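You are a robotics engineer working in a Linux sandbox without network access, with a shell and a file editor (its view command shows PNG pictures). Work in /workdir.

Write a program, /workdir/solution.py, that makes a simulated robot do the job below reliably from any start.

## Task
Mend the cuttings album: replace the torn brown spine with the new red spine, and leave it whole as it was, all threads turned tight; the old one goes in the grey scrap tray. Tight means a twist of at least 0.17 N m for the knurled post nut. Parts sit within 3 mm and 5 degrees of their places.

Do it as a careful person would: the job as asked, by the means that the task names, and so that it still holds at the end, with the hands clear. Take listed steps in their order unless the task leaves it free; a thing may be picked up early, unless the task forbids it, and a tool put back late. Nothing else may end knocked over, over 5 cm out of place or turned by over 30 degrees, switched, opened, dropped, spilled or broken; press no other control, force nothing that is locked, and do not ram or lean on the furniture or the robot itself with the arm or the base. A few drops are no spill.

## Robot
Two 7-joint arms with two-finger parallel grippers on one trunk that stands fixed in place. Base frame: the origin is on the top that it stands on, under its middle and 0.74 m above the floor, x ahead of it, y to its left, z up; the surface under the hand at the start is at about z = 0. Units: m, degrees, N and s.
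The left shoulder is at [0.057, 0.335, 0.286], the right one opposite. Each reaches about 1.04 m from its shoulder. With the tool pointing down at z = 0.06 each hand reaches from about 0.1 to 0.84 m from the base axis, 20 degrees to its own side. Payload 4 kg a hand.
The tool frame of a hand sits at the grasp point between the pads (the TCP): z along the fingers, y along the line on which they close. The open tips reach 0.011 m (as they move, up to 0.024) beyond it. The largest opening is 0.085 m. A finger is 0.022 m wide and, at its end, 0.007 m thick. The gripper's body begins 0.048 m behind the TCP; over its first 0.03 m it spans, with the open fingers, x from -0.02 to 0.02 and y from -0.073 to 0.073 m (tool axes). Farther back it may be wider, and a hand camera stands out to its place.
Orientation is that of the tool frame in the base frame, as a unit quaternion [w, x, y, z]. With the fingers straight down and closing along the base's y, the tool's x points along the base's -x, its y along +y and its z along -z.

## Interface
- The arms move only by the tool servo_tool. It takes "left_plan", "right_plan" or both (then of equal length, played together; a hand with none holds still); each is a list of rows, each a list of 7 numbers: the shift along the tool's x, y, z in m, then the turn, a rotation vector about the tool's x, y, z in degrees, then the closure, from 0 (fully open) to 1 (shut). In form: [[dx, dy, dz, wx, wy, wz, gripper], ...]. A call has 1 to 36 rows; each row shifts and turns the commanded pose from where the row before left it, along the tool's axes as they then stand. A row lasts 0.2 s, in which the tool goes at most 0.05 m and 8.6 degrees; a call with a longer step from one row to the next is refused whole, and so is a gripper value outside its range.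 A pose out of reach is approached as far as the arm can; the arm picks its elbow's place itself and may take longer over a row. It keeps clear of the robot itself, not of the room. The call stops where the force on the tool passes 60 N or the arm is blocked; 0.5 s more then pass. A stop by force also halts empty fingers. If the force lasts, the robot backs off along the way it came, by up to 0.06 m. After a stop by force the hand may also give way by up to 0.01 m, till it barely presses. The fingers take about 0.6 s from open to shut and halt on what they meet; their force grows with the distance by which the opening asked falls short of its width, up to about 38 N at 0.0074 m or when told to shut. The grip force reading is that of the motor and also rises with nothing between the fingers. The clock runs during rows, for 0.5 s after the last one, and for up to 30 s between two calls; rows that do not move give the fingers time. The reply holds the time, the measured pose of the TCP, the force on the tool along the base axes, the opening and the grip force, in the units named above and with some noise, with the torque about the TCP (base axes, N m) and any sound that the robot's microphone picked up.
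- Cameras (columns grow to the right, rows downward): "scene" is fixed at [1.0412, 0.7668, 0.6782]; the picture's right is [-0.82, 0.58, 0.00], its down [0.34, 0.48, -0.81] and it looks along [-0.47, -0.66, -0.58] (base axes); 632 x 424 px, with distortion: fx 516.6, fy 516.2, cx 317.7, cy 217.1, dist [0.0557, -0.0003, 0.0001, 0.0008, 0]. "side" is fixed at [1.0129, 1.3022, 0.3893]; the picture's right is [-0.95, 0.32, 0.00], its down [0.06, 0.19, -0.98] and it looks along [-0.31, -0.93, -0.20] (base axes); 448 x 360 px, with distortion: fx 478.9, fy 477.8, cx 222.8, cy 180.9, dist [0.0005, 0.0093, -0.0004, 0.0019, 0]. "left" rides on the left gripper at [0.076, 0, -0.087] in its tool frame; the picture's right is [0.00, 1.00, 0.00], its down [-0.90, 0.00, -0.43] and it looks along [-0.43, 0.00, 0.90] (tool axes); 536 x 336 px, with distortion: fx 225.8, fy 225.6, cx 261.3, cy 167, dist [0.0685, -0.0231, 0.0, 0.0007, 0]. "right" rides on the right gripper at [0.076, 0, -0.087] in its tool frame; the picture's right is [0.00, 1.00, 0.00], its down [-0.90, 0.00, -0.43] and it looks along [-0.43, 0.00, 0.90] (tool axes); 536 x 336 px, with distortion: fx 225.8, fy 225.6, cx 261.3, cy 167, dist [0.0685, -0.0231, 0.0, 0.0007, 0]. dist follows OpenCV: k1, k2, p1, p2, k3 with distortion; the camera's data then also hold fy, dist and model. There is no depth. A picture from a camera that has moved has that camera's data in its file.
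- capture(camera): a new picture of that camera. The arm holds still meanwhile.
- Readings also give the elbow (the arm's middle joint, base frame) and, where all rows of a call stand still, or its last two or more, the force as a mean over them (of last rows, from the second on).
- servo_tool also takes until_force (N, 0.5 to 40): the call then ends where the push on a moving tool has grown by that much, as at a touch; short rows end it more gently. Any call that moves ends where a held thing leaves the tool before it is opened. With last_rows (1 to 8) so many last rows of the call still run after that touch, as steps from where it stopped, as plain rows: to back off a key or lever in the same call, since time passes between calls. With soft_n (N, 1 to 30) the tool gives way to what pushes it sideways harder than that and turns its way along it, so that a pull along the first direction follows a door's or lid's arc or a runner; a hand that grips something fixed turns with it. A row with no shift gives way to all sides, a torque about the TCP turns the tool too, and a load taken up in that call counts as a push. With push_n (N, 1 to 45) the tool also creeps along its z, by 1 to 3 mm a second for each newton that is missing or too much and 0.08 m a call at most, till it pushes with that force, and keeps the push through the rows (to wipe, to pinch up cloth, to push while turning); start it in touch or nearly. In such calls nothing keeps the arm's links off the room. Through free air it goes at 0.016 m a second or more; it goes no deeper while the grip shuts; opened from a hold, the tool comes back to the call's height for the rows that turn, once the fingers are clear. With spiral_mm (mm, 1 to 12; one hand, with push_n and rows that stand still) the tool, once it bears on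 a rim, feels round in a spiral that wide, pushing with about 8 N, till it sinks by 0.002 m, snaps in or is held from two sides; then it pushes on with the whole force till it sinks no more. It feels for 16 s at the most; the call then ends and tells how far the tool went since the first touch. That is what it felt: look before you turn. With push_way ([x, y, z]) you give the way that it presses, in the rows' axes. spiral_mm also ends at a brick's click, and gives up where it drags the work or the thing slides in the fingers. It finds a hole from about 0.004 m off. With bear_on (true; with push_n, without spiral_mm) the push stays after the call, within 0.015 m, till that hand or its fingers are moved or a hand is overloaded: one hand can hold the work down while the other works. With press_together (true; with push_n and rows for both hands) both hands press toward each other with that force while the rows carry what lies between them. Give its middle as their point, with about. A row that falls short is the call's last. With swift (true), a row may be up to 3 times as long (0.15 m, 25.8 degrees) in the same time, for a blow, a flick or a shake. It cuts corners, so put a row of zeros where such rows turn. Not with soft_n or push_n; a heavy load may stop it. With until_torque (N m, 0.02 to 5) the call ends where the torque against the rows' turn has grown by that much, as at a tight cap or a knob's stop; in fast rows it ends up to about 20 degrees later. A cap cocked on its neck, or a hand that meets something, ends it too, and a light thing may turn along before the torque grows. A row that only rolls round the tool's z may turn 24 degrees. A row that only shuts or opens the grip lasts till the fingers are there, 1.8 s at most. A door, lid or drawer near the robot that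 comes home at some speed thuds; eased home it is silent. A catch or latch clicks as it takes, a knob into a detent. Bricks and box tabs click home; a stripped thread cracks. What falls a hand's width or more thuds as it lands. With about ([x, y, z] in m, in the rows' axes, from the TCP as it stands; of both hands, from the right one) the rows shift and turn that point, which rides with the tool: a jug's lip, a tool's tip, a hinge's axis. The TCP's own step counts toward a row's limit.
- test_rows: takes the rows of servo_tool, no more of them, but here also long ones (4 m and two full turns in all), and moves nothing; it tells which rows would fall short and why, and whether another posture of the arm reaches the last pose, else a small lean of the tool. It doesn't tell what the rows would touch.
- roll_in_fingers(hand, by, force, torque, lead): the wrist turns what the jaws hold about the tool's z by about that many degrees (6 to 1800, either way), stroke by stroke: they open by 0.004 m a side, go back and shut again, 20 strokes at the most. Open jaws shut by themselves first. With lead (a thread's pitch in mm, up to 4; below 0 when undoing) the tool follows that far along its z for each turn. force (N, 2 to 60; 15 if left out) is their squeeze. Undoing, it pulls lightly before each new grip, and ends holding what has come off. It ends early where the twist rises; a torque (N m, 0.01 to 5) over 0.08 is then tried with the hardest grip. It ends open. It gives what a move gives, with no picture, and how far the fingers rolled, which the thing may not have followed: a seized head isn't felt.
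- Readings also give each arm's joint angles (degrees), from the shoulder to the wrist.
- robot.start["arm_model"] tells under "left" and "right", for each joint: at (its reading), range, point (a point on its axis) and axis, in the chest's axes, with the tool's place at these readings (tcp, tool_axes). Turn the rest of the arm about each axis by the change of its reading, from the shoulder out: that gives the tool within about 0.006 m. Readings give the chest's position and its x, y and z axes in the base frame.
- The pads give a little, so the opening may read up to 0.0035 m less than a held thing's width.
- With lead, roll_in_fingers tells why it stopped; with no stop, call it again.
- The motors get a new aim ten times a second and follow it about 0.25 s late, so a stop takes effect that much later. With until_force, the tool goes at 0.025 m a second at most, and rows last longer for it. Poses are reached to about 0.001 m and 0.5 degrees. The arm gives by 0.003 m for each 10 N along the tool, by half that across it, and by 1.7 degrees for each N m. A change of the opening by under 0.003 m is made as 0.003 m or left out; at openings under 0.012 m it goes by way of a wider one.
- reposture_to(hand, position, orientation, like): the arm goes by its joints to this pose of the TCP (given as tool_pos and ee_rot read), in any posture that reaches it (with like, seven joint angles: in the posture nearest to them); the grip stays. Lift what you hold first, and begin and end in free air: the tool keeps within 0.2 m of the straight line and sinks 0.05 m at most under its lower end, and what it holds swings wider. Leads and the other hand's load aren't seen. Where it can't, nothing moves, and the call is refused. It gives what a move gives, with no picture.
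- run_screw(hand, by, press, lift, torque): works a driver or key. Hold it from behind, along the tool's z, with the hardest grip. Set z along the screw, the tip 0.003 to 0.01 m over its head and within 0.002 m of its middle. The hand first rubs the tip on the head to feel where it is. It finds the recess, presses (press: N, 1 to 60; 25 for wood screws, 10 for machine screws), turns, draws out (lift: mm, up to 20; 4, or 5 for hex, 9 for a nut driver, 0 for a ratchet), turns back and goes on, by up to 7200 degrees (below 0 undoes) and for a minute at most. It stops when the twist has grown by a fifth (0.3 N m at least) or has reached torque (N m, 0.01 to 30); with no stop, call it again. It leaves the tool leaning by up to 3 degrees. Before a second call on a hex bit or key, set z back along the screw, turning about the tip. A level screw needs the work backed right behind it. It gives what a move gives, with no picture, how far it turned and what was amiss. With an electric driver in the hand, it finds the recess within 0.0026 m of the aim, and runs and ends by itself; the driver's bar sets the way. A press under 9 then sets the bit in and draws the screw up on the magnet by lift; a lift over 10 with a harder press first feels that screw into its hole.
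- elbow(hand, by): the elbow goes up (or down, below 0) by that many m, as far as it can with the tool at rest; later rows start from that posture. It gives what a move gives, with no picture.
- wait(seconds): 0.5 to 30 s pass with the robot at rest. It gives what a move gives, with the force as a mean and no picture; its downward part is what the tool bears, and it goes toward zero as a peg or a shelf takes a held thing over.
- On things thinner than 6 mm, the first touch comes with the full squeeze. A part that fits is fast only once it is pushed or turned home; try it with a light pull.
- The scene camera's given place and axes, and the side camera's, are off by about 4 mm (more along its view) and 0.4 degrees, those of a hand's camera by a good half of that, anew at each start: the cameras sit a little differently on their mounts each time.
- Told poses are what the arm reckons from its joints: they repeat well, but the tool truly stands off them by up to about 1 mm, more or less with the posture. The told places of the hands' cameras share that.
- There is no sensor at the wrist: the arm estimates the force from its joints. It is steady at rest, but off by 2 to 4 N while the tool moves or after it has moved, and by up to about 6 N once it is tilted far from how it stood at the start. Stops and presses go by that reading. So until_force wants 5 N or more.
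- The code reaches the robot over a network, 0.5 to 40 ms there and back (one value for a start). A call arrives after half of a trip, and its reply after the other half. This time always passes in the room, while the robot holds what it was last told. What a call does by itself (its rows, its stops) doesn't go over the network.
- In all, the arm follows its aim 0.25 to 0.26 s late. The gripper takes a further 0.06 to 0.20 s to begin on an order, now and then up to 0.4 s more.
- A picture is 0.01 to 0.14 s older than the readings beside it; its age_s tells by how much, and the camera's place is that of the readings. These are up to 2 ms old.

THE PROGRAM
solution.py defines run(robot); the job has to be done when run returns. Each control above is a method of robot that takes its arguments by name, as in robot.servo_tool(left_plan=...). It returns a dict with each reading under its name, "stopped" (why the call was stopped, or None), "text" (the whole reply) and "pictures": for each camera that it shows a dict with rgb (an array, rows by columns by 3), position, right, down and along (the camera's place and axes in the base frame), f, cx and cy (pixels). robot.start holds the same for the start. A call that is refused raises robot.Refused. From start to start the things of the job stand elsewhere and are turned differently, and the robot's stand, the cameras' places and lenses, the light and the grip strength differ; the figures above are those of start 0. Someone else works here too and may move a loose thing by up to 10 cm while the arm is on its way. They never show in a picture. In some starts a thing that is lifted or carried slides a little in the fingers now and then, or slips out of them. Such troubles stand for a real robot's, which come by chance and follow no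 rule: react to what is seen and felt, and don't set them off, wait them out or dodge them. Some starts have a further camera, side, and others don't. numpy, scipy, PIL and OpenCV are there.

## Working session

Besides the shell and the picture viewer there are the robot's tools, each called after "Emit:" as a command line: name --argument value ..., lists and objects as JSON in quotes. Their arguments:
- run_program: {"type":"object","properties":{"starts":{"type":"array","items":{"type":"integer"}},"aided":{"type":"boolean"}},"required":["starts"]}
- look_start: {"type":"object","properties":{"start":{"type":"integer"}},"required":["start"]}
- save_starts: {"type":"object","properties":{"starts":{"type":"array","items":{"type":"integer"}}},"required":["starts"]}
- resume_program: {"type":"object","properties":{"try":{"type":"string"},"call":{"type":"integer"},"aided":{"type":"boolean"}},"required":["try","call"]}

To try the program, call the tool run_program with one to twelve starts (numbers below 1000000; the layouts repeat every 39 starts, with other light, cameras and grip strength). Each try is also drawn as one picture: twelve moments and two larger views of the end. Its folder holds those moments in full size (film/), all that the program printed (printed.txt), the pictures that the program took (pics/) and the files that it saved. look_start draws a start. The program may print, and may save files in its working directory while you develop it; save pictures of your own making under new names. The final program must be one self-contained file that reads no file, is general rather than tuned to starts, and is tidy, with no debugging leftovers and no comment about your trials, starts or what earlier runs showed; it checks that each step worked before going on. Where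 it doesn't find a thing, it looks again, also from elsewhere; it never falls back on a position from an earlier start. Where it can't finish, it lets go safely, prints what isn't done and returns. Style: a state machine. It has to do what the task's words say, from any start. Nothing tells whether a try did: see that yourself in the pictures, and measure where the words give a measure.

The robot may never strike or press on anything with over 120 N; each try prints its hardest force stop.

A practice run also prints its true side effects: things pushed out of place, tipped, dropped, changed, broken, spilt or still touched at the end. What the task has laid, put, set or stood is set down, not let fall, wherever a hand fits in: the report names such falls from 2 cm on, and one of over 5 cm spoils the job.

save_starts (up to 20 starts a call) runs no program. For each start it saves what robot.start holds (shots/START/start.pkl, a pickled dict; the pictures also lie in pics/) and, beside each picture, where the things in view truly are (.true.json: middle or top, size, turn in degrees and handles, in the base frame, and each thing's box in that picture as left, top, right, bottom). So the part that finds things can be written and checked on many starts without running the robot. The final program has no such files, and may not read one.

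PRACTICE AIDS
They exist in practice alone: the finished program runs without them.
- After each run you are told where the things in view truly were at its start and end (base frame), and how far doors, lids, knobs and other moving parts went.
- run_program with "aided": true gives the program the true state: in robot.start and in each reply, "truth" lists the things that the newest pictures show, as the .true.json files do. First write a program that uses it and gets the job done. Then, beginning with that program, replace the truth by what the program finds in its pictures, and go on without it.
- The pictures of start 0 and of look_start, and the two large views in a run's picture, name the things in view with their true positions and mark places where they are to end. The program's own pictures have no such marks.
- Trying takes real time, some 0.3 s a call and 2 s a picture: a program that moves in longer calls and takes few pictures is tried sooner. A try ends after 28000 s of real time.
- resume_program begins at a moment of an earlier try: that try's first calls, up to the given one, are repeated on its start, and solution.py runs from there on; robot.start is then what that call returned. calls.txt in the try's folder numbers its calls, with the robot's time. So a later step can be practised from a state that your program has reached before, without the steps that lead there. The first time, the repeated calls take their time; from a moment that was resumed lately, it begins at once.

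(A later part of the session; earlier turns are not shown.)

```bash
cd /workdir; cat src/f_things.py
```

```text
# ---------------------------------------------------------------- things

GOOD_FIT = 0.6
CROSS = ((0, 0), (1, 0), (-1, 0), (0, 1), (0, -1))
SPINE_RESTS = [shift(0, 0.002, 0.041) @ spin(X, 8), shift(0, 0.011, 0.018) @ spin(X, -33)]


class Thing:
    """Something on the table. Its pose rides with its carrier: the album, an arm, or nothing.

    rests are the ways in which it may lie, seen from the middle of its footprint;
    seat and park are its place on the posts and its place while the album is apart.
    """

    def __init__(self, name, shape, rests=None, colour=None, top=None, seat=None, park=None):
        self.name, self.shape, self.seat, self.park = name, shape, seat, park
        self.rests = rests or [shift(z=shape.height)]
        self.colour, self.top = colour or shape.material, top or shape.height
        self.carrier, self.local, self.where = None, None, "unknown"

    @property
    def pose(self):
        return self.carrier.pose @ self.local if self.carrier else self.local

    @property
    def footprint(self):
        """The level pose on the table under the thing's middle."""
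        return shift(*self.pose[:2, 3]) @ spin(Z, heading(self.pose)) @ shift(y=self.shape.middle)

    def put(self, pose, carrier=None, where=None):
        self.carrier, self.local = carrier, inverse(carrier.pose) @ pose if carrier else pose
        self.where = where or self.where

    def spread(self, along, across, up, lean, yaw):
        """The doubt about a pose, without the ways in which this thing cannot vary."""
        if self.shape is NUT:
            return [along, across, up, lean, lean, 0]
        if self.seat is None:
            return [along, across, 0.0005, 0, 0, yaw]
        return [along, across, up, lean, min(lean, 4), yaw]


class Eyes:
    """Keeps track of where the things are."""

    def __init__(self, cell):
        self.cell, self.arm, self.work_area = cell, None, None
        # Parts that lie on the cover shift the middle of what shows of it.
        rests = [shift(y=y - ALBUM.middle) for y in (0, 0.014, -0.014, 0.028, -0.028, 0.042)]
        self.album = Thing("album", ALBUM, rests, "green", COVER_TOP)
        self.tray = Thing("scrap tray", TRAY, [shift()], top=0.02)
        self.nuts = [Thing("post nut", NUT, seat=shift(side * POST_X, 0, 0.064), park=shift(side * 0.085, 0.096, 0.042))
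                     for side in (1, -1)]
        self.bar = Thing("clamp bar", BAR, seat=shift(z=0.054), park=shift(0, 0.131, 0.040))
        self.strip = Thing("packing strip", STRIP, seat=shift(z=0.046), park=shift(0, 0.062, 0.038))
        # A spine is parked the wrong way round, its flange on the tops of the posts and its wall on the cover.
        perch = shift(0.02, 0, POST_TOP) @ spin(Z, 180) @ spin(X, 4) @ shift(0, -0.007, 0.008)
        self.old, self.new = (Thing(name, shape, SPINE_RESTS, top=0.028, seat=shift(z=0.040), park=perch)
                              for name, shape in (("brown spine", BROWN_SPINE), ("red spine", RED_SPINE)))
        self.parts = [*self.nuts, self.bar, self.strip, self.old, self.new]
        for part in self.parts[:-1]:
            part.carrier, part.local, part.where = self.album, part.seat, "seat"

    def use(self, arm):
        """Let one arm work, with the other out of its way."""
        if arm is not self.arm:
            next(other for other in self.cell.arms if other is not arm).park()
            self.arm = arm

    def others(self, thing):
        return [other for other in (self.album, *self.parts) if other is not thing and other.where not in ("unknown", "lost")]

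    def fit(self, thing, views, guess, spread, slide=0.0, reach=12):
        others = [(other.shape, guess @ other.local if other.carrier is thing else other.pose) for other in self.others(thing)]
        return measure(views, thing.shape, guess, thing.spread(*spread), slide * (thing.shape is not NUT), others, reach)

    def best_fit(self, thing, views, guesses, *doubt, enough=0.9):
        """Fit from one guess after another until one scores enough; returns the best pose, or None."""
        twins = [other.pose for other in self.others(thing) if other.shape is thing.shape]
        best, best_score = None, GOOD_FIT
        for guess in guesses:
            pose, score = self.fit(thing, views, guess, *doubt)
            if score > best_score and all(gap(pose, twin)[0] > 0.015 for twin in twins):
                best, best_score = pose, score
            if best_score > enough:
                break
        return best

    def over_album(self, pose):
        x, y, _ = apply(inverse(self.album.pose), pose[:3, 3])
        return abs(x) < 0.125 and -0.03 < y < 0.155

    def note(self, thing, pose):
        """Record a thing's measured pose, if there is one, and what lying there means."""
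        if pose is None:
            return False
        if thing.seat is None:
            thing.put(at_height(pose, 0), None, "loose")
            return True
        seat, is_nut = self.album.pose @ thing.seat, thing.shape is NUT
        x, y, z = apply(inverse(seat), pose[:3, 3])
        if np.hypot(x, y) < (0.004 if is_nut else 0.006) and -0.005 < z < (0.01 if is_nut else 0.004):
            thing.put(seat, self.album, "tight" if thing.where == "tight" else "seat")
        elif self.over_album(pose) and pose[2, 3] > COVER_TOP:
            thing.put(pose, self.album, "park" if gap(self.album.pose @ thing.park, pose)[0] < 0.006 else "loose")
        else:
            inside = np.all(np.abs(apply(inverse(self.tray.pose), pose[:3, 3])) < 0.032)
            thing.put(pose, None, "tray" if inside else "loose")
        return True

    def track(self, thing, views):
        """Measure a lying thing where it is thought to be; returns whether it is there."""
        doubt = (0.003, 0.003, 0.001, 2, 1.5) if thing.where in ("loose", "tray") else (0.003, 0.003, 0.0005, 0, 1.5)
        guesses = [thing.pose @ shift(0.005 * x, 0.005 * y) for x, y in CROSS]
        slide = 0.008 * (thing is not self.album)
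        return self.note(thing, self.best_fit(thing, views, guesses, doubt, slide, 9, enough=0.8))

    def track_held(self, part, view):
        """Measure how a part sits in the fingers, where it may have slid or tipped; returns whether it shows."""
        moves = [shift(), shift(z=-0.005), shift(z=0.005)]
        if part.shape is not NUT:
            moves += [spin(Y, pitch) for pitch in (3, -3, 7, -7, 14, -14)]
        if part is self.new and tilt(part.pose) < 10:
            moves.insert(1, shift(y=2 * part.shape.middle) @ spin(Z, 180))
        doubt = (0.004, 0.001, 0.003, 6 if part.shape.height > 0.02 else 3, 0.7)
        pose = self.best_fit(part, [view], [part.pose @ move for move in moves], doubt, 0.012, 9)
        if pose is not None:
            part.put(pose, part.carrier)
        return pose is not None

    def guesses(self, thing, views, place):
        """Poses near a place at which to try the thing: on the table, the album or the posts."""
        near = thing.seat is not None and gap(place, self.album.footprint)[0] < 0.25
        if thing is self.album:
            yield thing.pose
        elif near and thing.where != "unknown":
            seat = self.album.pose @ thing.seat
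            yield from (seat, at_height(seat, POST_TOP + thing.shape.thickness), self.album.pose @ thing.park)
        for floor in (0.0, COVER_TOP, 0.046, POST_TOP) if near else (0.0,):
            for spot in patches(views, thing.shape, thing.colour, floor + thing.top, place[:2, 3], 0.16, 2):
                away = wrap(heading(place) - heading(spot))
                turns = [away] if thing.shape is NUT else [0, 180] if thing.rests is SPINE_RESTS else [180 * round(away / 180)]
                if not floor or self.over_album(spot):
                    yield from (at_height(spot, floor) @ spin(Z, yaw) @ rest for yaw in turns for rest in thing.rests)

    def identify(self, thing, views, place):
        """Find a thing in close views of a place, however it lies; returns whether it is there."""
        pose = self.best_fit(thing, views, self.guesses(thing, views, place), (0.01, 0.008, 0.008, 12, 4), 0.024)
        return self.note(thing, pose)

    def examine(self, thing, place, heights=(0.20, 0.14)):
        """Look at a place across and then along the thing; returns whether the thing is there."""
        def viewpoint(arm, height, yaws):
            poses = [at_height(place, height) @ spin(Z, yaw) @ FINGERS_DOWN @ shift(x) for yaw in yaws for x in (0.01, -0.03)]
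            return min(poses, key=lambda pose: arm.strain(arm.nearer(pose)))

        self.use(min(self.cell.arms, key=lambda arm: arm.strain(viewpoint(arm, 0.06, (0, 180))) + (arm is not self.arm)))
        views = []
        for height, yaws in zip(heights, ((90, -90), (0, 180))):
            self.arm.travel(self.arm.nearer(viewpoint(self.arm, height, yaws)))
            views.append(self.arm.look())
        return self.identify(thing, views, place)

    def overview(self):
        """Pictures from the fixed camera and from both hands as they stand."""
        return [View(self.cell.picture("scene")), *(arm.look() for arm in self.cell.arms)]

    def sightings(self, thing, views, near, radius):
        """Places near a pose that show the thing's colour and size and are safe to go to, likeliest first."""
        stands = [np.zeros(2), *(arm.shoulder[:2] for arm in self.cell.arms)]
        spots = patches(views, thing.shape, thing.colour, thing.top, near[:2, 3], radius, 4)
        return [at_height(spot, 0) @ spin(Z, 180 * round(wrap(heading(near) - heading(spot)) / 180)) for spot in spots
                if np.linalg.norm(spot[:2, 3] - stands, axis=1).min() > 0.1
                and (self.work_area is None or np.linalg.norm(spot[:2, 3] - self.work_area) < 0.58)]

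    def find(self, thing):
        """Look for a thing where it was last seen, then all round that place from higher up."""
        place = thing.footprint
        for _ in range(3):
            if not self.examine(thing, place):
                break
            if gap(place, thing.footprint)[0] < 0.05:
                return
            place = thing.footprint
        for arm in self.cell.arms:
            arm.park()
        for spot in self.sightings(thing, self.overview(), place, 0.35):
            if self.examine(thing, spot, (HIGH, HIGH)) and self.examine(thing, thing.footprint):
                return
        thing.where = "lost"
        raise Trouble(f"the {thing.name} is nowhere to be seen")

    def follow(self, thing, view):
        """Keep up with the album or the tray without moving a full hand; returns whether it was measured closely."""
        if self.track(thing, [view]) or self.identify(thing, [view], thing.footprint):
            return True
        spots = self.sightings(thing, self.overview(), thing.footprint, 0.15)
        if not spots:
            raise Trouble(f"the {thing.name} is not where it was")
        thing.put(spots[0] @ thing.rests[0])
        return False

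    def confirm(self, part):
        """Look at a part that was laid down; only seeing it elsewhere counts against the touch."""
        views, where = [self.arm.look()], part.where
        if part.carrier:
            self.track(self.album, views)
        if not self.track(part, views) or part.where != where:
            self.examine(part, part.footprint)
        if part.where != where:
            raise Trouble(f"the {part.name} is not where it was laid")

    def calibrate(self, arm):
        """Measure the album, and with it how this arm's camera sits, from four sides."""
        self.use(arm)
        middle = self.album.footprint[:2, 3]
        views, sense = [], np.copysign(1, arm.wound)
        for twist, height in ((115, 0.18), (40, 0.125), (-35, 0.17), (-110, 0.12)):
            arm.travel(arm.nearer(arm.upright((*middle, height), twist * sense)))
            views.append(arm.look())
        fits = [(0.0, None, None)]
        for spot in patches(views, ALBUM, "green", COVER_TOP, middle, 0.16, 1):
            for yaw in (0, 180):
                self.album.put(at_height(spot, 0) @ spin(Z, yaw) @ self.album.rests[0])
                others = [(other.shape, other.pose) for other in self.others(self.album)]
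                for view in views:
                    view.mount = np.eye(4)
                self.album.put(fit_edges(views, ALBUM, self.album.pose, [0.01, 0.01, 0, 0, 0, 3], [12, 12, 8, 4, 3, 2, 2],
                                         others, [0.003, 0.003, 0.004, 0.3, 0.3, 0.3]))
                worst = min(support([view], ALBUM, self.album.pose, others) for view in views)
                bar = self.fit(self.bar, views, self.bar.pose, (0.002, 0.002, 0.001, 0, 0.5), reach=6)[1]
                fits.append((min(worst, bar + 0.25), self.album.pose, views[0].mount))
        score, pose, mount = max(fits, key=lambda fit: fit[0])
        if score:
            self.album.put(pose, where="loose")
        if score < GOOD_FIT:
            raise Trouble("the album does not show clearly")
        arm.mount = mount
```

```bash
cd /workdir; cat src/g_hands.py
```

```text
# ---------------------------------------------------------------- handling

CARRY = 0.072  # height of a carried part's lowest edge, a little over the posts
NUT_START = 0.069  # height of a nut's top as it meets its thread
LEAST_TURN = 1400  # a nut that gets tight in fewer degrees has gone on askew


def grasp_of(part, flip=0, lean=0, along=0.0):
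    """The tool's pose in a part's frame: across its width, the tips just short of its underside.

    A spine that lies on its two long edges is too steep for the fingers to stand square to it.
    """
    shape = part.shape
    roll = np.clip(np.degrees(np.arcsin(-part.pose[2, 1])) - 15, 0, 20)
    depth = shape.thickness - 0.001 - 0.011 * np.sin(np.radians(abs(lean)))
    span = (shape.width + depth * np.sin(np.radians(roll))) / np.cos(np.radians(roll))
    return (shift(along, shape.middle + shape.width / 2) @ spin(X, roll) @ shift(0, -span / 2, -depth)
            @ spin(Y, lean) @ shift(z=tip_reach(span)) @ spin(Z, flip) @ FINGERS_DOWN)


def carried(part, pose):
    """The part's pose when it is carried level over this place."""
    return shift(*pose[:2, 3], CARRY + part.shape.height) @ spin(Z, heading(pose))


class Hands:
    """Picks parts up and lays them down."""

    def __init__(self, eyes):
        self.eyes, self.album = eyes, eyes.album
        self.blocked, self.turned = collections.defaultdict(list), collections.Counter()

    @property
    def arm(self):
        return self.eyes.arm

    def plan(self, part, goals, turning):
        """The arm and grasp that best suit taking a part to one of the goals, the first for choice.

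        turning is 1 or -1 where the wrist needs room to do a nut up or to undo it.
        """
        flips, leans, alongs = (0, 180), (0, 6, -6, 12, -12, 18, -18), (0, 0.02, -0.02, 0.04, -0.04, 0.06, -0.06)
        if part.shape is NUT:
            flips, leans, alongs = range(0, 360, 15), (0,), (0,)
        elif part.shape.height < 0.02:
            leans = leans[:3]
        options = []
        for arm, flip, lean, along in itertools.product(self.eyes.cell.arms, flips, leans, alongs):
            grasp = grasp_of(part, flip, lean, along)
            tried = sum(max(0, 1 - abs(along - old_along) / 0.04 - abs(wrap(2 * (flip - old_flip))) / 120)
                        for old_flip, _, old_along in self.blocked[part])
            ways = [sum(arm.strain(pose @ grasp) for pose in (goal, carried(part, goal))) + 6 * rank
                    for rank, goal in enumerate(goals)]
            cost = (min(ways) + sum(arm.strain(pose @ grasp) for pose in (part.pose, carried(part, part.pose)))
                    + abs(lean) / 5 + abs(along) / 0.015 + 0.6 * (arm is not self.arm) + 9 * tried
                    + abs(turning) * abs(arm.twist(part.pose @ grasp) + 30 * turning) / 60)
            options.append((cost, arm, (flip, lean, along)))
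        return min(options, key=lambda option: option[0])[1:]

    def approach(self, part, goals, turning=0):
        """Bring open fingers down round a part, after a look at it; returns the grasp."""
        eyes = self.eyes
        for _ in range(5):
            (arm, choice), expected = self.plan(part, goals(), turning), part.pose
            eyes.use(arm)
            hover = arm.nearer(shift(z=0.05) @ expected @ grasp_of(part, *choice))
            arm.travel(hover)
            views = [arm.look()]
            if part.carrier is self.album and not eyes.track(self.album, views):
                eyes.find(self.album)
            elif part.where != "seat" and not eyes.track(part, views):
                eyes.find(part)
            elif gap(expected, part.pose)[0] < 0.012:
                grasp, expected = grasp_of(part, *choice), part.pose
                if not self.descend(part, grasp):
                    self.blocked[part].append(choice)
                elif part.where != "seat" or eyes.track(self.album, [arm.look()]) and gap(expected, part.pose)[0] < 0.003:
                    self.blocked[part].clear()
                    return grasp
                arm.move(hover, 0.01)
        raise Trouble(f"the fingers do not get down round the {part.name}")

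    def descend(self, part, grasp):
        """Lower the open fingers to a grasp, narrowing them if they meet something; returns whether they got there."""
        arm, tool = self.arm, part.pose @ grasp
        span, slack = part.shape.width + 0.015 * abs(grasp[2, 1]), 0.0015 + 0.006 * abs(tool[2, 1])
        arm.grip(span + 0.0115)
        arm.settle(shift(z=0.018) @ tool)
        if arm.feel(tool) < slack:
            return True
        arm.grip(span + 0.005)
        return arm.feel(tool, 10) < slack

    def lift(self, part, grasp):
        """Squeeze a part, raise it to carrying height and see how it sits in the fingers."""
        arm = self.arm
        start, lay, where = arm.pose, part.pose, part.where
        part.put(at_height(start @ inverse(grasp), lay[2, 3]), arm, "hand")
        arm.load = part
        arm.grip(part.shape.width - 0.008)
        if arm.opening > part.shape.width * 1.15 + 0.001:
            self.release(lay, None, "lost")
            raise Trouble(f"the fingers do not close on the {part.name}")
        self.hoist()
        arm.move(arm.nearer(self.tool_for(carried(part, part.pose))), 0.01)
        view = arm.look()
        caught = where == "seat" and not self.eyes.track(self.album, [view]) and arm.reading("contact_force")[2] < -4.5
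        if caught or not (self.eyes.track_held(part, view) or where == "seat"):
            arm.move(shift(z=0.01) @ start, 0.01, until_force=10)
            arm.feel(start, 10)
            self.release(lay, None, "lost")
            raise Trouble(f"the {part.name} does not come up as it should")

    def hoist(self):
        """Draw the held part straight up until it would clear the posts."""
        arm, part = self.arm, self.arm.load
        rise = POST_TOP + part.shape.thickness + 0.004 - part.pose[2, 3]
        if rise > 0 and arm.feel(shift(z=rise) @ arm.pose, 15) < -0.003:
            raise Trouble(f"the {part.name} does not come free")

    def pick(self, part, goals, turning=0):
        self.lift(part, self.approach(part, goals, turning))

    def tool_for(self, pose):
        """Where the tool has to be for the held part to be at this pose."""
        return pose @ inverse(self.arm.load.local)

    def carry(self, pose):
        """Bring the held part to a pose, at carrying height unless it is nearly there."""
        part, goal = self.arm.load, self.arm.nearer(self.tool_for(pose))
        far = np.linalg.norm(goal[:2, 3] - self.arm.pose[:2, 3]) > 0.012
        self.arm.travel(goal, far * self.tool_for(carried(part, pose))[2, 3])

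    def align(self, place, tolerance):
        """Hold the part at a place over the album, measuring both in the same picture."""
        arm, part = self.arm, self.arm.load
        ends = np.outer([1, -1], X * min(POST_X, part.shape.length / 2))
        for _ in range(5):
            self.carry(self.album.pose @ place)
            arm.settle(self.tool_for(self.album.pose @ place))
            view = arm.look()
            self.eyes.track_held(part, view)
            seen = self.eyes.follow(self.album, view)
            miss = np.abs(apply(part.pose, ends) - apply(self.album.pose @ place, ends))[:, :2].max()
            if seen and miss < tolerance:
                return
        if not seen or miss > 0.004:
            raise Trouble(f"the {part.name} cannot be lined up with the album")

    def lower(self, place, slack):
        """Lower the held part until it bears; returns whether that is within slack of the place."""
        goal = self.tool_for(shift(z=-0.003) @ place)
        return self.arm.feel(goal) < 0.003 + slack or self.arm.feel(goal, 11) < 0.003 + slack

    def release(self, pose, carrier, where):
        arm, part = self.arm, self.arm.load
        arm.load = None
        arm.grip(arm.opening + 0.012)
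        part.put(pose, carrier, where)
        arm.move(arm.nearer(shift(z=max(0.05, 0.11 - arm.pose[2, 3])) @ arm.pose), 0.015)

    def park(self):
        """Lay the held part in its waiting place on the album."""
        part = self.arm.load
        self.align(carried(part, part.park), 0.003)
        above = shift(z=0.008) @ self.album.pose @ part.park
        self.carry(above)
        if not self.lower(self.album.pose @ part.park, 0.005):
            raise Trouble(f"something is in the way of the {part.name}")
        self.release(self.album.pose @ part.park, self.album, "park")

    def thread(self, seat):
        """Lower the held part over the posts, down to its seat."""
        part = self.arm.load
        above = at_height(seat, POST_TOP + part.shape.thickness + 0.004)
        if part.shape.height > 0.02:
            self.align(carried(part, seat), 0.003)
        for x, y in ((0, 0), *CROSS):
            self.align(above, 0.0006)
            aside = shift(0.0012 * x, 0.0012 * y)
            self.arm.settle(self.tool_for(self.album.pose @ aside @ above))
            if self.lower(self.album.pose @ aside @ seat, 0.0025):
                return
            self.hoist()
        raise Trouble(f"the {part.name} does not go over the posts")

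    def take_off(self, part):
        """Move a part from the posts to its waiting place."""
        if part.where == "park":
            return
        grasp = self.approach(part, lambda: [self.album.pose @ part.park], -(part.shape is NUT))
        if part.shape is NUT and part.where == "seat":
            self.unscrew(part)
        self.lift(part, grasp)
        self.park()
        self.eyes.confirm(part)

    def put_on(self, part):
        """Move a flat part onto the posts."""
        if part.where == "seat":
            return
        self.pick(part, lambda: [self.album.pose @ part.seat])
        self.thread(part.seat)
        self.release(self.album.pose @ part.seat, self.album, "seat")
        self.eyes.confirm(part)

    def turn_nut(self, nut, degrees, **options):
        """One run of strokes; returns why it stopped, or else leaves the tool's axis on the post for the next."""
        arm = self.arm
        rolled, stopped = arm.roll(degrees, lead=np.sign(degrees), **options)
        self.turned[nut] += rolled
        if "hold nothing" in stopped:
            nut.where = "lost"
            raise Trouble("there is no nut between the fingers")
        if not stopped:
            arm.settle(shift(*nut.pose[:2, 3], arm.pose[2, 3]) @ spin(Z, heading(arm.pose) + 180) @ FINGERS_DOWN)
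        return stopped

    def unscrew(self, nut):
        """Undo a nut until it hangs in the fingers."""
        if not any("come off" in self.turn_nut(nut, -1800, force=25) for _ in range(6)):
            raise Trouble("a nut does not come off its post")
        nut.put(at_height(nut.pose, NUT_START), self.album)
        self.turned[nut] = 0

    def screw_on(self, nut):
        """Start a nut on its post and turn it tight."""
        if nut.where == "seat":
            self.approach(nut, lambda: [nut.pose], 1)
        else:
            self.pick(nut, lambda: [self.album.pose @ nut.seat], 1)
            self.thread(at_height(nut.seat, NUT_START))
            self.arm.load, self.turned[nut] = None, 0
            nut.put(self.album.pose @ nut.seat, self.album, "seat")
        stops = (self.turn_nut(nut, degrees, force=15, torque=0.35) for degrees in (300, 1800, 1800, 1800, 1800))
        if not any("rose to the torque" in stopped or "too hard" in stopped for stopped in stops):
            nut.where = "lost"
            raise Trouble("a nut does not catch its thread")
        self.arm.grip(0.04)
        self.arm.move(self.arm.nearer(shift(z=0.04) @ self.arm.pose), 0.015)
        if self.turned[nut] < LEAST_TURN:
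            self.take_off(nut)
            raise Trouble("a nut went on askew")
        nut.where = "tight"
        self.eyes.confirm(nut)

    def let_go(self):
        """After trouble: lay down what is held, open the fingers and lift the hand."""
        arm, part = self.arm, self.arm.load
        if arm.holding:
            try:
                self.hoist()
                return self.park()
            except Trouble:
                if arm.holding:
                    arm.feel(shift(z=-part.pose[2, 3]) @ arm.pose)
        if part:
            self.release(part.pose, None, "lost")
        else:
            arm.grip(max(arm.asked, min(arm.opening + 0.01, 0.04)))
            arm.move(arm.nearer(at_height(arm.pose, max(arm.pose[2, 3], 0.12))), 0.01)
```

```bash
cd /workdir; cat src/h_job.py; cat dev/overlay.py dev/drop.py dev/mk.sh
```

```text
# ---------------------------------------------------------------- the job

class State(enum.Enum):
    SURVEY = "finding the album, the new spine and the tray"
    UNDO_NUTS = "taking the post nuts off"
    LIFT_BAR = "taking the clamp bar off"
    LIFT_STRIP = "taking the packing strip off"
    SCRAP_OLD = "putting the brown spine in the tray"
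    FIT_SPINE = "fitting the red spine"
    FIT_STRIP = "putting the packing strip back"
    FIT_BAR = "putting the clamp bar back"
    DO_UP_NUTS = "turning the post nuts tight"
    INSPECT = "checking the finished album"
    RECOVER = "clearing the hand after trouble"
    GIVE_UP = "leaving the rest undone"
    DONE = "done"


class Job:
    """The state machine: each state does one step, checks it and names the next."""

    ATTEMPTS = 6

    def __init__(self, robot):
        self.cell = Cell(robot)
        self.eyes = Eyes(self.cell)
        self.hands = Hands(self.eyes)
        self.failed, self.failures = State.SURVEY, collections.Counter()

    def run(self):
        state = State.SURVEY
        while state is not State.DONE:
            try:
                state = getattr(self, state.name.lower())()
            except Trouble as trouble:
                print(f"Trouble while {state.value}: {trouble}.")
                if state is State.GIVE_UP:
                    return
                if state is not State.RECOVER:
                    self.failed = State.DO_UP_NUTS if state is State.INSPECT else state
                self.failures[self.failed] += 1
                state = State.RECOVER if self.failures[self.failed] <= self.ATTEMPTS else State.GIVE_UP

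    def survey(self):
        eyes = self.eyes
        if self.failures:
            for arm in self.cell.arms:
                arm.park()
        views = eyes.overview()
        for thing in (eyes.album, eyes.new, eyes.tray):
            spots = eyes.sightings(thing, views, shift(0.3), 0.85)
            if not spots:
                raise Trouble(f"the {thing.name} is nowhere to be seen")
            thing.put(spots[0] @ thing.rests[0])
        for arm in self.cell.arms[::-1]:
            eyes.calibrate(arm)
        eyes.work_area = (eyes.album.pose[:2, 3] + eyes.new.pose[:2, 3]) / 2
        return State.UNDO_NUTS

    def undo_nuts(self):
        for nut in self.eyes.nuts:
            self.hands.take_off(nut)
        return State.LIFT_BAR

    def lift_bar(self):
        self.hands.take_off(self.eyes.bar)
        return State.LIFT_STRIP

    def lift_strip(self):
        self.hands.take_off(self.eyes.strip)
        return State.SCRAP_OLD

    def scrap_old(self):
        eyes, hands, old, tray = self.eyes, self.hands, self.eyes.old, self.eyes.tray

        def places():
            both = [tray.pose @ spin(Z, yaw) @ shift(0, 0.004, 0.038) for yaw in (0, 180)]
            return sorted(both, key=lambda place: abs(wrap(heading(place) - heading(old.pose))))

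        if old.where == "tray":
            return State.FIT_SPINE
        eyes.find(tray)
        hands.pick(old, places)
        arm = hands.arm
        place = min(places(), key=lambda place: arm.strain(hands.tool_for(place)) + gap(place, old.pose)[1] / 60)
        place = inverse(tray.pose) @ place
        short = 0.1 * np.sign(apply(inverse(tray.pose), old.pose[:3, 3])[0])
        for _ in range(3):
            beside = [carried(old, tray.pose @ shift(short, y) @ place) for y in (0.04, -0.04)]
            hands.carry(min(beside, key=lambda pose: arm.strain(hands.tool_for(pose))))
            view, expected = arm.look(), tray.pose
            eyes.track_held(old, view)
            if eyes.follow(tray, view) and gap(expected, tray.pose)[0] < 0.012:
                break
        else:
            raise Trouble("the tray does not stay where it was seen")
        hands.carry(carried(old, tray.pose @ place))
        hands.carry(shift(z=0.03) @ tray.pose @ place)
        if not hands.lower(tray.pose @ place, 0.008):
            raise Trouble("the brown spine does not go into the tray")
        hands.release(tray.pose @ place @ shift(0, -0.008, -0.034) @ SPINE_RESTS[1], None, "tray")
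        eyes.confirm(old)
        return State.FIT_SPINE

    def fit_spine(self):
        hands, new, album = self.hands, self.eyes.new, self.eyes.album
        if new.where == "seat":
            return State.FIT_STRIP
        if new.where == "unknown":
            self.eyes.find(new)
        steep = new.pose[2, 1] < -0.35
        hands.pick(new, lambda: [album.pose @ place for place in ((new.park, new.seat) if steep else (new.seat, new.park))])
        straight, parked = (hands.arm.strain(hands.tool_for(carried(new, album.pose @ place))) for place in (new.seat, new.park))
        if parked < straight + 10 and (abs(new.local[2, 1]) > 0.1 or straight > parked + 10):
            hands.park()
            hands.pick(new, lambda: [album.pose @ new.seat])
        hands.thread(new.seat @ spin(X, -1.5))
        hands.release(album.pose @ new.seat, album, "seat")
        self.eyes.confirm(new)
        return State.FIT_STRIP

    def fit_strip(self):
        self.hands.put_on(self.eyes.strip)
        return State.FIT_BAR

    def fit_bar(self):
        self.hands.put_on(self.eyes.bar)
        return State.DO_UP_NUTS

    def do_up_nuts(self):
        for nut in self.eyes.nuts:
            if nut.where != "tight":
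                self.hands.screw_on(nut)
        return State.INSPECT

    def inspect(self):
        eyes = self.eyes
        eyes.find(eyes.album)
        for nut in eyes.nuts:
            eyes.confirm(nut)
        for arm in self.cell.arms:
            arm.park()
        print("The album is mended.")
        return State.DONE

    def recover(self):
        eyes = self.eyes
        if eyes.arm:
            self.hands.let_go()
        if self.failed is not State.SURVEY:
            eyes.find(eyes.album)
            for part in eyes.parts:
                if part.where == "lost":
                    eyes.find(part)
        return self.failed

    def give_up(self):
        steps = list(State)
        print("Not done: " + "; ".join(step.value for step in steps[steps.index(self.failed):steps.index(State.RECOVER)]) + ".")
        if self.eyes.arm:
            self.hands.let_go()
        for arm in self.cell.arms:
            arm.park()
        return State.DONE


def run(robot):
    Job(robot).run()


# ================================================================ dev overlay
import pickle, time, traceback
_LOG = open('log.txt', 'w'); _REC = []; _J = [None]; _N = [0]
def _ps(P):
    e = Rotation.from_matrix(P[:3, :3]).as_euler('ZYX', degrees=True); return '%.1f %.1f %.1f y%.1f p%.1f r%.1f' % (*(P[:3, 3] * 1e3), *e)
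def _log(*a):
    t = _J[0].cell.readings['clock'] if _J[0] else 0
    _LOG.write('%6.1f #%d ' % (t, _N[0]) + ' '.join(str(x) for x in a) + '\n'); _LOG.flush()
def _wrap(cls, name, before=None, after=None):
    f = getattr(cls, name)
    def g(self, *a, **k):
        if before: before(self, *a, **k)
        r = f(self, *a, **k)
        if after: after(r, self, *a, **k)
        return r
    setattr(cls, name, g)
_MOV = open('moves.txt', 'w'); _AIM = [None]
def _aimed(self, poses, **o): _AIM[0] = poses[-1]
_wrap(Arm, 'play', before=_aimed)
def _called(r, self, name, **k):
    _N[0] += 1
    if name != 'capture':
        a = self.arms['right' in (k.get('hand') or '') or 'right_plan' in k]
        _MOV.write('%d %.1f %s %s n%d | %s | e %s | J %s el %s F %s w%.1f %s\n' % (_N[0], r['clock'], name[:5], a.side[0], len(k.get(a.side + '_plan', [])), _ps(a.pose @ FINGERS_DOWN), _ps(inverse(_AIM[0]) @ a.pose) if name == 'servo_tool' else '', np.round(a.reading('joint angles')).astype(int), np.round(a.reading('elbow'), 2), a.reading('contact_force'), a.opening * 1e3, [l for l in r['text'].split('\n') if not l.startswith(('left_', 'right_', 'chest', 'clock')) or 'short' in l])); _MOV.flush()
    if name == 'roll_in_fingers' or r.get('stopped'):
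        s = k.get('hand') or ('left' if 'left_plan' in k else 'right')
        _log('  ', name[:5], s[0], r.get('fingers rolled', ''), (r.get('stopped') or '')[:70], 'z%.1f w%.1f' % (r[s + '_tool_pos'][2] * 1e3, r[s + '_grip_width'] * 1e3), 'F', r[s + '_contact_force'], 'J3,7 %.0f %.0f' % (r[s + '_joint angles'][2], r[s + '_joint angles'][6]))
    for l in r.get('text', '').split('\n'):
        if 'sound' in l.lower() or 'heard' in l.lower(): _log('   SOUND', l[:120])
    if r.get('truth') and name == 'capture': _REC.append(('truth', _N[0], r['truth']))
_wrap(Cell, 'call', after=_called)
def _looked(v, self):
    v.n = _N[0]; _REC.append(('view', v.n, dict(side=self.side, told=v.told.copy(), mount=v.mount.copy(), tool=self.pose, opening=self.opening, focal=v.focal, centre=v.centre, dist=v.dist)))
_wrap(Arm, 'look', after=_looked)
_NAMES = {id(globals()[k]): k for k in ('ALBUM', 'TRAY', 'NUT', 'BAR', 'STRIP', 'BROWN_SPINE', 'RED_SPINE')}
def _fitted(r, self, thing, views, guess, spread, slide=0.0, reach=12):
    _REC.append(('fit', _N[0], dict(shape=_NAMES[id(thing.shape)], views=[getattr(v, 'n', None) for v in views], mount=views[0].mount.copy(), guess=guess, spread=thing.spread(*spread), slide=slide, reach=reach, others=[(_NAMES[id(o.shape)], guess @ o.local if o.carrier is thing else o.pose) for o in self.others(thing)], pose=r[0], score=r[1])))
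    _log('   fit%d' % (len(_REC) - 1), thing.name.split()[0 if 'spine' in thing.name else -1], thing.where, '%.2f' % r[1], 'd', _ps(inverse(guess) @ r[0]))
_wrap(Eyes, 'fit', after=_fitted)
_wrap(Eyes, 'identify', after=lambda r, s, t, v, p: _log('  identify', t.name, r, t.where, _ps(t.pose)))
_wrap(Eyes, 'track_held', after=lambda r, s, p, v: _log('  held', p.name, r, _ps(FINGERS_DOWN @ p.local), 'w%.1f' % (s.arm.opening * 1e3)))
_wrap(Eyes, 'calibrate', after=lambda r, s, a: _log('  calibrated', a.side, _ps(a.mount), '| album', _ps(s.album.pose)))
_wrap(Hands, 'plan', after=lambda r, s, p, g, t: _log('  plan', p.name, r[0].side, r[1]))
_wrap(Hands, 'lower', after=lambda r, s, place, slack: _log('  lowered', r, _ps(inverse(place) @ s.arm.load.pose)))
_wrap(Hands, 'release', before=lambda s, pose, c, w: _log('  release', s.arm.load.name, w))
_wrap(Hands, 'approach', after=lambda r, s, p, *a: _log('  around', p.name, _ps(inverse(p.pose) @ s.arm.pose @ inverse(r))))
def _dump():
    pickle.dump(_REC, open('rec.pkl', 'wb'))
for _s in State:
    if _s is not State.DONE: _wrap(Job, _s.name.lower(), before=lambda s, _s=_s: (_log(_s.name), _dump()))
_print = print
def print(*a):
    _log('PRINT', *a); _print('%.0f' % _J[0].cell.readings['clock'], *a)
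def run(robot):
    _J[0] = job = Job(robot)
    try: job.run()
    except Exception: _log(traceback.format_exc()); _print(traceback.format_exc()[-600:])
    _log('END'); _dump()


# ================================================================ dev: practise recovery by letting parts go at random
_RNG = [None]; _MODE = [None]; _DROPS = collections.Counter()
def _lifting(self, part, grasp):
    if _RNG[0] is None: _RNG[0] = np.random.default_rng(int(abs(self.album.pose[:3].sum()) * 1e7))
    r = _RNG[0]; _MODE[0] = None
    if sum(_DROPS.values()) < 7 and _DROPS[part] < 2 and r.random() < (0.6 if part.shape.height > 0.02 else 0.42):
        _MODE[0] = r.choice(['hoist', 'carry', 'end'], p=[.1, .78, .12])
_wrap(Hands, 'lift', before=_lifting)
_play = Arm.play
def _dropping(self, poses, **o):
    r, m = _RNG[0], _MODE[0]
    if self.load and m and len(poses) > 2:
        way = poses[-1][:3, 3] - self.pose[:3, 3]; k = None
        if m == 'hoist' and o and way[2] > 0: k = r.integers(len(poses) // 2, len(poses))
        if m == 'carry' and not o and np.hypot(*way[:2]) > 0.015 and r.random() < 0.6: k = r.integers(1, len(poses))
        if m != 'hoist' and o and way[2] < 0 and self.load.shape is not NUT: k = 1
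        if k is not None:
            _MODE[0] = None; part, asked = self.load, self.asked; _DROPS[part] += 1
            _play(self, list(poses[:k]), **o)
            _log('  DROP', part.name, m, 'in album frame', _ps(inverse(_J[0].eyes.album.pose) @ part.pose))
            self.load = None; self.asked = self.opening + 0.007; _play(self, [self.pose]); _play(self, [self.pose])
            self.asked = asked; self.load = part; _play(self, [self.pose])
            return _play(self, list(poses[k:]), **o)
    return _play(self, poses, **o)
Arm.play = _dropping
#!/bin/sh
cd /workdir; cat src/*.py dev/overlay.py $1 > solution.py; python3 -m py_compile solution.py && cp -r src bak/src_$(date +%d_%H%M%S); wc -l solution.py
```

```bash
cd /workdir; cat dev/rr.py; cat dev/sum.py; python3 dev/sum.py '017*' | cut -c1-220 | head -150
```

```text
"""helpers to replay the recorded views and fits of a run"""
exec(open('/workdir/dev/v1.py').read())
import json,re
class Run:
    def __init__(s,name):
        s.dir=glob.glob(f'/workdir/runs/{name}*')[0]; s.rec=pickle.load(open(s.dir+'/rec.pkl','rb'))
        s.v={c:d for k,c,d in s.rec if k=='view'}
        s.files={}; s.wood={side:wood_tone(np.array(Image.open(f'{s.dir}/pics/000_{side}.png').convert('RGB'),np.float32)) for side in('left','right')}
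        for side in('left','right'):
            fs=sorted(glob.glob(f'{s.dir}/pics/*_{side}.png'),key=lambda f:int(os.path.basename(f).split('_')[0]))[1:]
            cs=[c for c,d in s.v.items() if d['side']==side]
            s.files.update(zip(cs,fs))
    def view(s,c,mount=None):
        d=s.v[c]; T=d['told']
        p=dict(rgb=np.array(Image.open(s.files[c]).convert('RGB')),right=T[:3,0],down=T[:3,1],along=T[:3,2],position=T[:3,3],f=d['focal'][0],fy=d['focal'][1],cx=d['centre'][0]+.5,cy=d['centre'][1]+.5,dist=d['dist'])
        v=View(p,d['mount'] if mount is None else mount,s.wood[d['side']]); v.tool=d['tool']; v.opening=d['opening']; v.n=c
        return v.hide(d['tool'],finger_hulls(d['opening']))
    def fit(s,i):
        f=dict(s.rec[i][2]); f['shape']=globals()[f['shape']]; f['others']=[(globals()[n],p) for n,p in f['others']]
        f['views']=[s.view(c,f['mount']) for c in f['views'] if c is not None]; return f
    def show(s,i,k=2,pose=None):
        f=s.fit(i); return [draw(v,[(f['shape'],f['pose'] if pose is None else pose,f['others'])],k) for v in f['views']]
    def redo(s,i,**kw):
        f=s.fit(i); f.update(kw); return measure(f['views'],f['shape'],f['guess'],f['spread'],f['slide']*(f['shape'] is not NUT),f['others'],f['reach'])
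import sys,glob,re,os
for d in sorted(glob.glob('/workdir/runs/'+sys.argv[1])):
    L=open(d+'/log.txt').read().split('\n'); out=[]
    n=lambda s:sum(bool(re.search(s,l)) for l in L)
    rolls=[re.search(r'roll_ \w (\S+) (.*?) z',l) for l in L if ' roll_ ' in l]
    print(os.path.basename(d),'plan',n('  plan '),'idF',n('identify .* False'),'idT',n('identify .* True'),'heldF',n('held .* False'),'lowF',n('lowered False'),'snd',n('SOUND'),'rolls',' '.join('%d%s'%(float(r[1]),'T' if 'rose to the torque' in r[2] else 'o' if 'come off' in r[2] else '?' if r[2].strip() else '') for r in rolls))
    for l in L:
        if 'SOUND' in l or ('PRINT' in l and 'mended' not in l) or 'Error' in l: print('     ',re.sub(r'\s+',' ',l)[:150])
017_start59 plan 8 idF 30 idT 33 heldF 0 lowF 0 snd 0 rolls -761 -720 -540o -741 -720 -540o
       508.6 #130 PRINT Trouble while taking the post nuts off: the post nut slipped out of the fingers.
       546.4 #164 PRINT Trouble while taking the post nuts off: the post nut slipped out of the fingers.
       743.9 #340 PRINT Trouble while fitting the red spine: the red spine slipped out of the fingers.
       862.2 #435 PRINT Trouble while clearing the hand after trouble: the red spine is nowhere to be seen.
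       995.2 #544 PRINT Trouble while clearing the hand after trouble: the red spine is nowhere to be seen.
      1116.4 #639 PRINT Trouble while clearing the hand after trouble: the red spine is nowhere to be seen.
      1236.5 #733 PRINT Trouble while clearing the hand after trouble: the red spine is nowhere to be seen.
      1372.9 #841 PRINT Trouble while clearing the hand after trouble: the red spine is nowhere to be seen.
      1507.3 #946 PRINT Trouble while clearing the hand after trouble: the red spine is nowhere to be seen.
      1507.3 #946 PRINT Not done: fitting the red spine; putting the packing strip back; putting the clamp bar back; turning the post nuts tight; checking t
017_start60 plan 13 idF 1 idT 20 heldF 0 lowF 0 snd 0 rolls -940 -720 -350o -741 -720 -540o 300 810 900 146T 300 780 70? 0? 300 632T
       275.8 #89 PRINT Trouble while taking the post nuts off: the post nut slipped out of the fingers.
       614.6 #249 PRINT Trouble while taking the packing strip off: the packing strip slipped out of the fingers.
       686.6 #308 PRINT Trouble while putting the brown spine in the tray: the brown spine slipped out of the fingers.
       858.5 #458 PRINT Trouble while fitting the red spine: the red spine slipped out of the fingers.
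       918.5 #515 PRINT Trouble while putting the packing strip back: the packing strip slipped out of the fingers.
      1352.0 #687 PRINT Trouble while turning the post nuts tight: there is no nut between the fingers.
017_start62 plan 0 idF 0 idT 0 heldF 0 lowF 0 snd 0 rolls 
       37.2 #35 PRINT Trouble while finding the album, the new spine and the tray: the right arm did not get through: it fell short.
       39.3 #38 PRINT Trouble while finding the album, the new spine and the tray: the right arm did not get through: it fell short.
       40.7 #40 PRINT Trouble while finding the album, the new spine and the tray: the right arm did not get through: it fell short.
       42.2 #42 PRINT Trouble while finding the album, the new spine and the tray: the right arm did not get through: it fell short.
       43.6 #44 PRINT Trouble while finding the album, the new spine and the tray: the right arm did not get through: it fell short.
       45.0 #46 PRINT Trouble while finding the album, the new spine and the tray: the right arm did not get through: it fell short.
       46.5 #48 PRINT Trouble while finding the album, the new spine and the tray: the right arm did not get through: it fell short.
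       46.5 #48 PRINT Not done: finding the album, the new spine and the tray; taking the post nuts off; taking the clamp bar off; taking the packing strip 
017_start63 plan 4 idF 0 idT 2 heldF 0 lowF 0 snd 0 rolls -711 -720 -540o
       314.3 #116 PRINT Trouble while taking the post nuts off: the left arm did not get through: it fell short.
       317.6 #119 PRINT Trouble while clearing the hand after trouble: the left arm did not get through: it fell short.
       319.1 #121 PRINT Trouble while clearing the hand after trouble: the left arm did not get through: it fell short.
       337.0 #138 PRINT Trouble while taking the post nuts off: the left arm did not get through: it fell short.
       338.4 #140 PRINT Trouble while clearing the hand after trouble: the left arm did not get through: it fell short.
       340.1 #142 PRINT Trouble while clearing the hand after trouble: the left arm did not get through: it fell short.
       358.1 #159 PRINT Trouble while taking the post nuts off: the left arm did not get through: it fell short.
       358.1 #159 PRINT Not done: taking the post nuts off; taking the clamp bar off; taking the packing strip off; putting the brown spine in the tray; fit
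       359.6 #161 PRINT Trouble while leaving the rest undone: the left arm did not get through: it fell short.
017_start66 plan 3 idF 0 idT 1 heldF 0 lowF 0 snd 0 rolls -711 -710 -550o
       314.0 #121 PRINT Trouble while taking the post nuts off: the left arm does not reach.
       317.1 #124 PRINT Trouble while clearing the hand after trouble: the left arm did not get through: it fell short.
       318.9 #126 PRINT Trouble while clearing the hand after trouble: the left arm did not get through: it fell short.
       320.3 #128 PRINT Trouble while clearing the hand after trouble: the left arm did not get through: it fell short.
       344.2 #151 PRINT Trouble while taking the post nuts off: the left arm did not get through: it fell short.
       346.5 #154 PRINT Trouble while clearing the hand after trouble: the left arm did not get through: it fell short.
       348.0 #156 PRINT Trouble while clearing the hand after trouble: the left arm did not get through: it fell short.
       348.0 #156 PRINT Not done: taking the post nuts off; taking the clamp bar off; taking the packing strip off; putting the brown spine in the tray; fit
       349.5 #158 PRINT Trouble while leaving the rest undone: the left arm did not get through: it fell short.
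017_start67 plan 16 idF 0 idT 21 heldF 0 lowF 0 snd 0 rolls -751 -720 -540o -741 -720 -540o 300 810 784T 300 800 811T
       532.0 #153 PRINT Trouble while taking the clamp bar off: the clamp bar slipped out of the fingers.
       600.3 #227 PRINT Trouble while taking the packing strip off: the packing strip slipped out of the fingers.
       696.6 #310 PRINT Trouble while fitting the red spine: the red spine slipped out of the fingers.
       757.7 #364 PRINT Trouble while fitting the red spine: the red spine slipped out of the fingers.
       830.7 #436 PRINT Trouble while putting the packing strip back: the packing strip slipped out of the fingers.
       887.4 #496 PRINT Trouble while putting the packing strip back: the packing strip slipped out of the fingers.
       925.7 #531 PRINT Trouble while putting the clamp bar back: the clamp bar slipped out of the fingers.
       998.1 #601 PRINT Trouble while turning the post nuts tight: the post nut slipped out of the fingers.
017_start68 plan 7 idF 30 idT 31 heldF 0 lowF 0 snd 0 rolls -761 -720 -540o -751 -720 -540o
       720.8 #308 PRINT Trouble while fitting the red spine: the red spine slipped out of the fingers.
       867.2 #421 PRINT Trouble while clearing the hand after trouble: the red spine is nowhere to be seen.
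      1006.2 #530 PRINT Trouble while clearing the hand after trouble: the red spine is nowhere to be seen.
      1144.5 #636 PRINT Trouble while clearing the hand after trouble: the red spine is nowhere to be seen.
      1277.3 #738 PRINT Trouble while clearing the hand after trouble: the red spine is nowhere to be seen.
      1396.8 #832 PRINT Trouble while clearing the hand after trouble: the red spine is nowhere to be seen.
      1540.5 #943 PRINT Trouble while clearing the hand after trouble: the red spine is nowhere to be seen.
      1540.5 #943 PRINT Not done: fitting the red spine; putting the packing strip back; putting the clamp bar back; turning the post nuts tight; checking t
017_start70 plan 16 idF 0 idT 17 heldF 0 lowF 0 snd 0 rolls -930 -720 -360o -741 -720 -540o 300 820 830 1T 300 800 865 1T
       520.0 #140 PRINT Trouble while taking the post nuts off: the post nut slipped out of the fingers.
       601.5 #221 PRINT Trouble while taking the clamp bar off: the clamp bar slipped out of the fingers.
       695.2 #308 PRINT Trouble while putting the brown spine in the tray: the brown spine slipped out of the fingers.
       765.1 #369 PRINT Trouble while putting the brown spine in the tray: the brown spine slipped out of the fingers.
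       867.5 #454 PRINT Trouble while fitting the red spine: the red spine does not come free.
      1030.6 #612 PRINT Trouble while putting the clamp bar back: the clamp bar slipped out of the fingers.
017_start72 plan 16 idF 20 idT 26 heldF 0 lowF 0 snd 0 rolls -751 -720 -540o -950 -720 -360o
       280.1 #85 PRINT Trouble while taking the post nuts off: the post nut slipped out of the fingers.
       406.3 #188 PRINT Trouble while taking the post nuts off: the fingers do not get down round the post nut.
       838.1 #427 PRINT Trouble while putting the brown spine in the tray: the brown spine slipped out of the fingers.
       905.4 #481 PRINT Trouble while putting the brown spine in the tray: the brown spine slipped out of the fingers.
       975.8 #541 PRINT Trouble while clearing the hand after trouble: the brown spine is nowhere to be seen.
      1085.7 #632 PRINT Trouble while clearing the hand after trouble: the brown spine is nowhere to be seen.
      1190.4 #719 PRINT Trouble while clearing the hand after trouble: the brown spine is nowhere to be seen.
      1296.4 #809 PRINT Trouble while clearing the hand after trouble: the brown spine is nowhere to be seen.
      1419.0 #914 PRINT Trouble while clearing the hand after trouble: the brown spine is nowhere to be seen.
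      1419.0 #914 PRINT Not done: putting the brown spine in the tray; fitting the red spine; putting the packing strip back; putting the clamp bar back; tu
017_start73 plan 42 idF 4 idT 18 heldF 0 lowF 0 snd 0 rolls -751 -720 -540o -741 -720 -540o
       280.8 #86 PRINT Trouble while taking the post nuts off: the post nut slipped out of the fingers.
       348.5 #144 PRINT Trouble while clearing the hand after trouble: the post nut is nowhere to be seen.
       823.8 #413 PRINT Trouble while fitting the red spine: the red spine slipped out of the fingers.
       926.3 #517 PRINT Trouble while putting the packing strip back: the packing strip slipped out of the fingers.
      1003.6 #593 PRINT Trouble while turning the post nuts tight: the post nut slipped out of the fingers.
      1095.0 #679 PRINT Trouble while turning the post nuts tight: the fingers do not get down round the post nut.
      1183.0 #758 PRINT Trouble while turning the post nuts tight: the fingers do not get down round the post nut.
      1266.3 #836 PRINT Trouble while turning the post nuts tight: the fingers do not get down round the post nut.
      1349.7 #912 PRINT Trouble while turning the post nuts tight: the fingers do not get down round the post nut.
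      1432.2 #987 PRINT Trouble while turning the post nuts tight: the fingers do not get down round the post nut.
      1513.1 #1063 PRINT Trouble while turning the post nuts tight: the fingers do not get down round the post nut.
      1513.1 #1063 PRINT Not done: turning the post nuts tight; checking the finished album.
```

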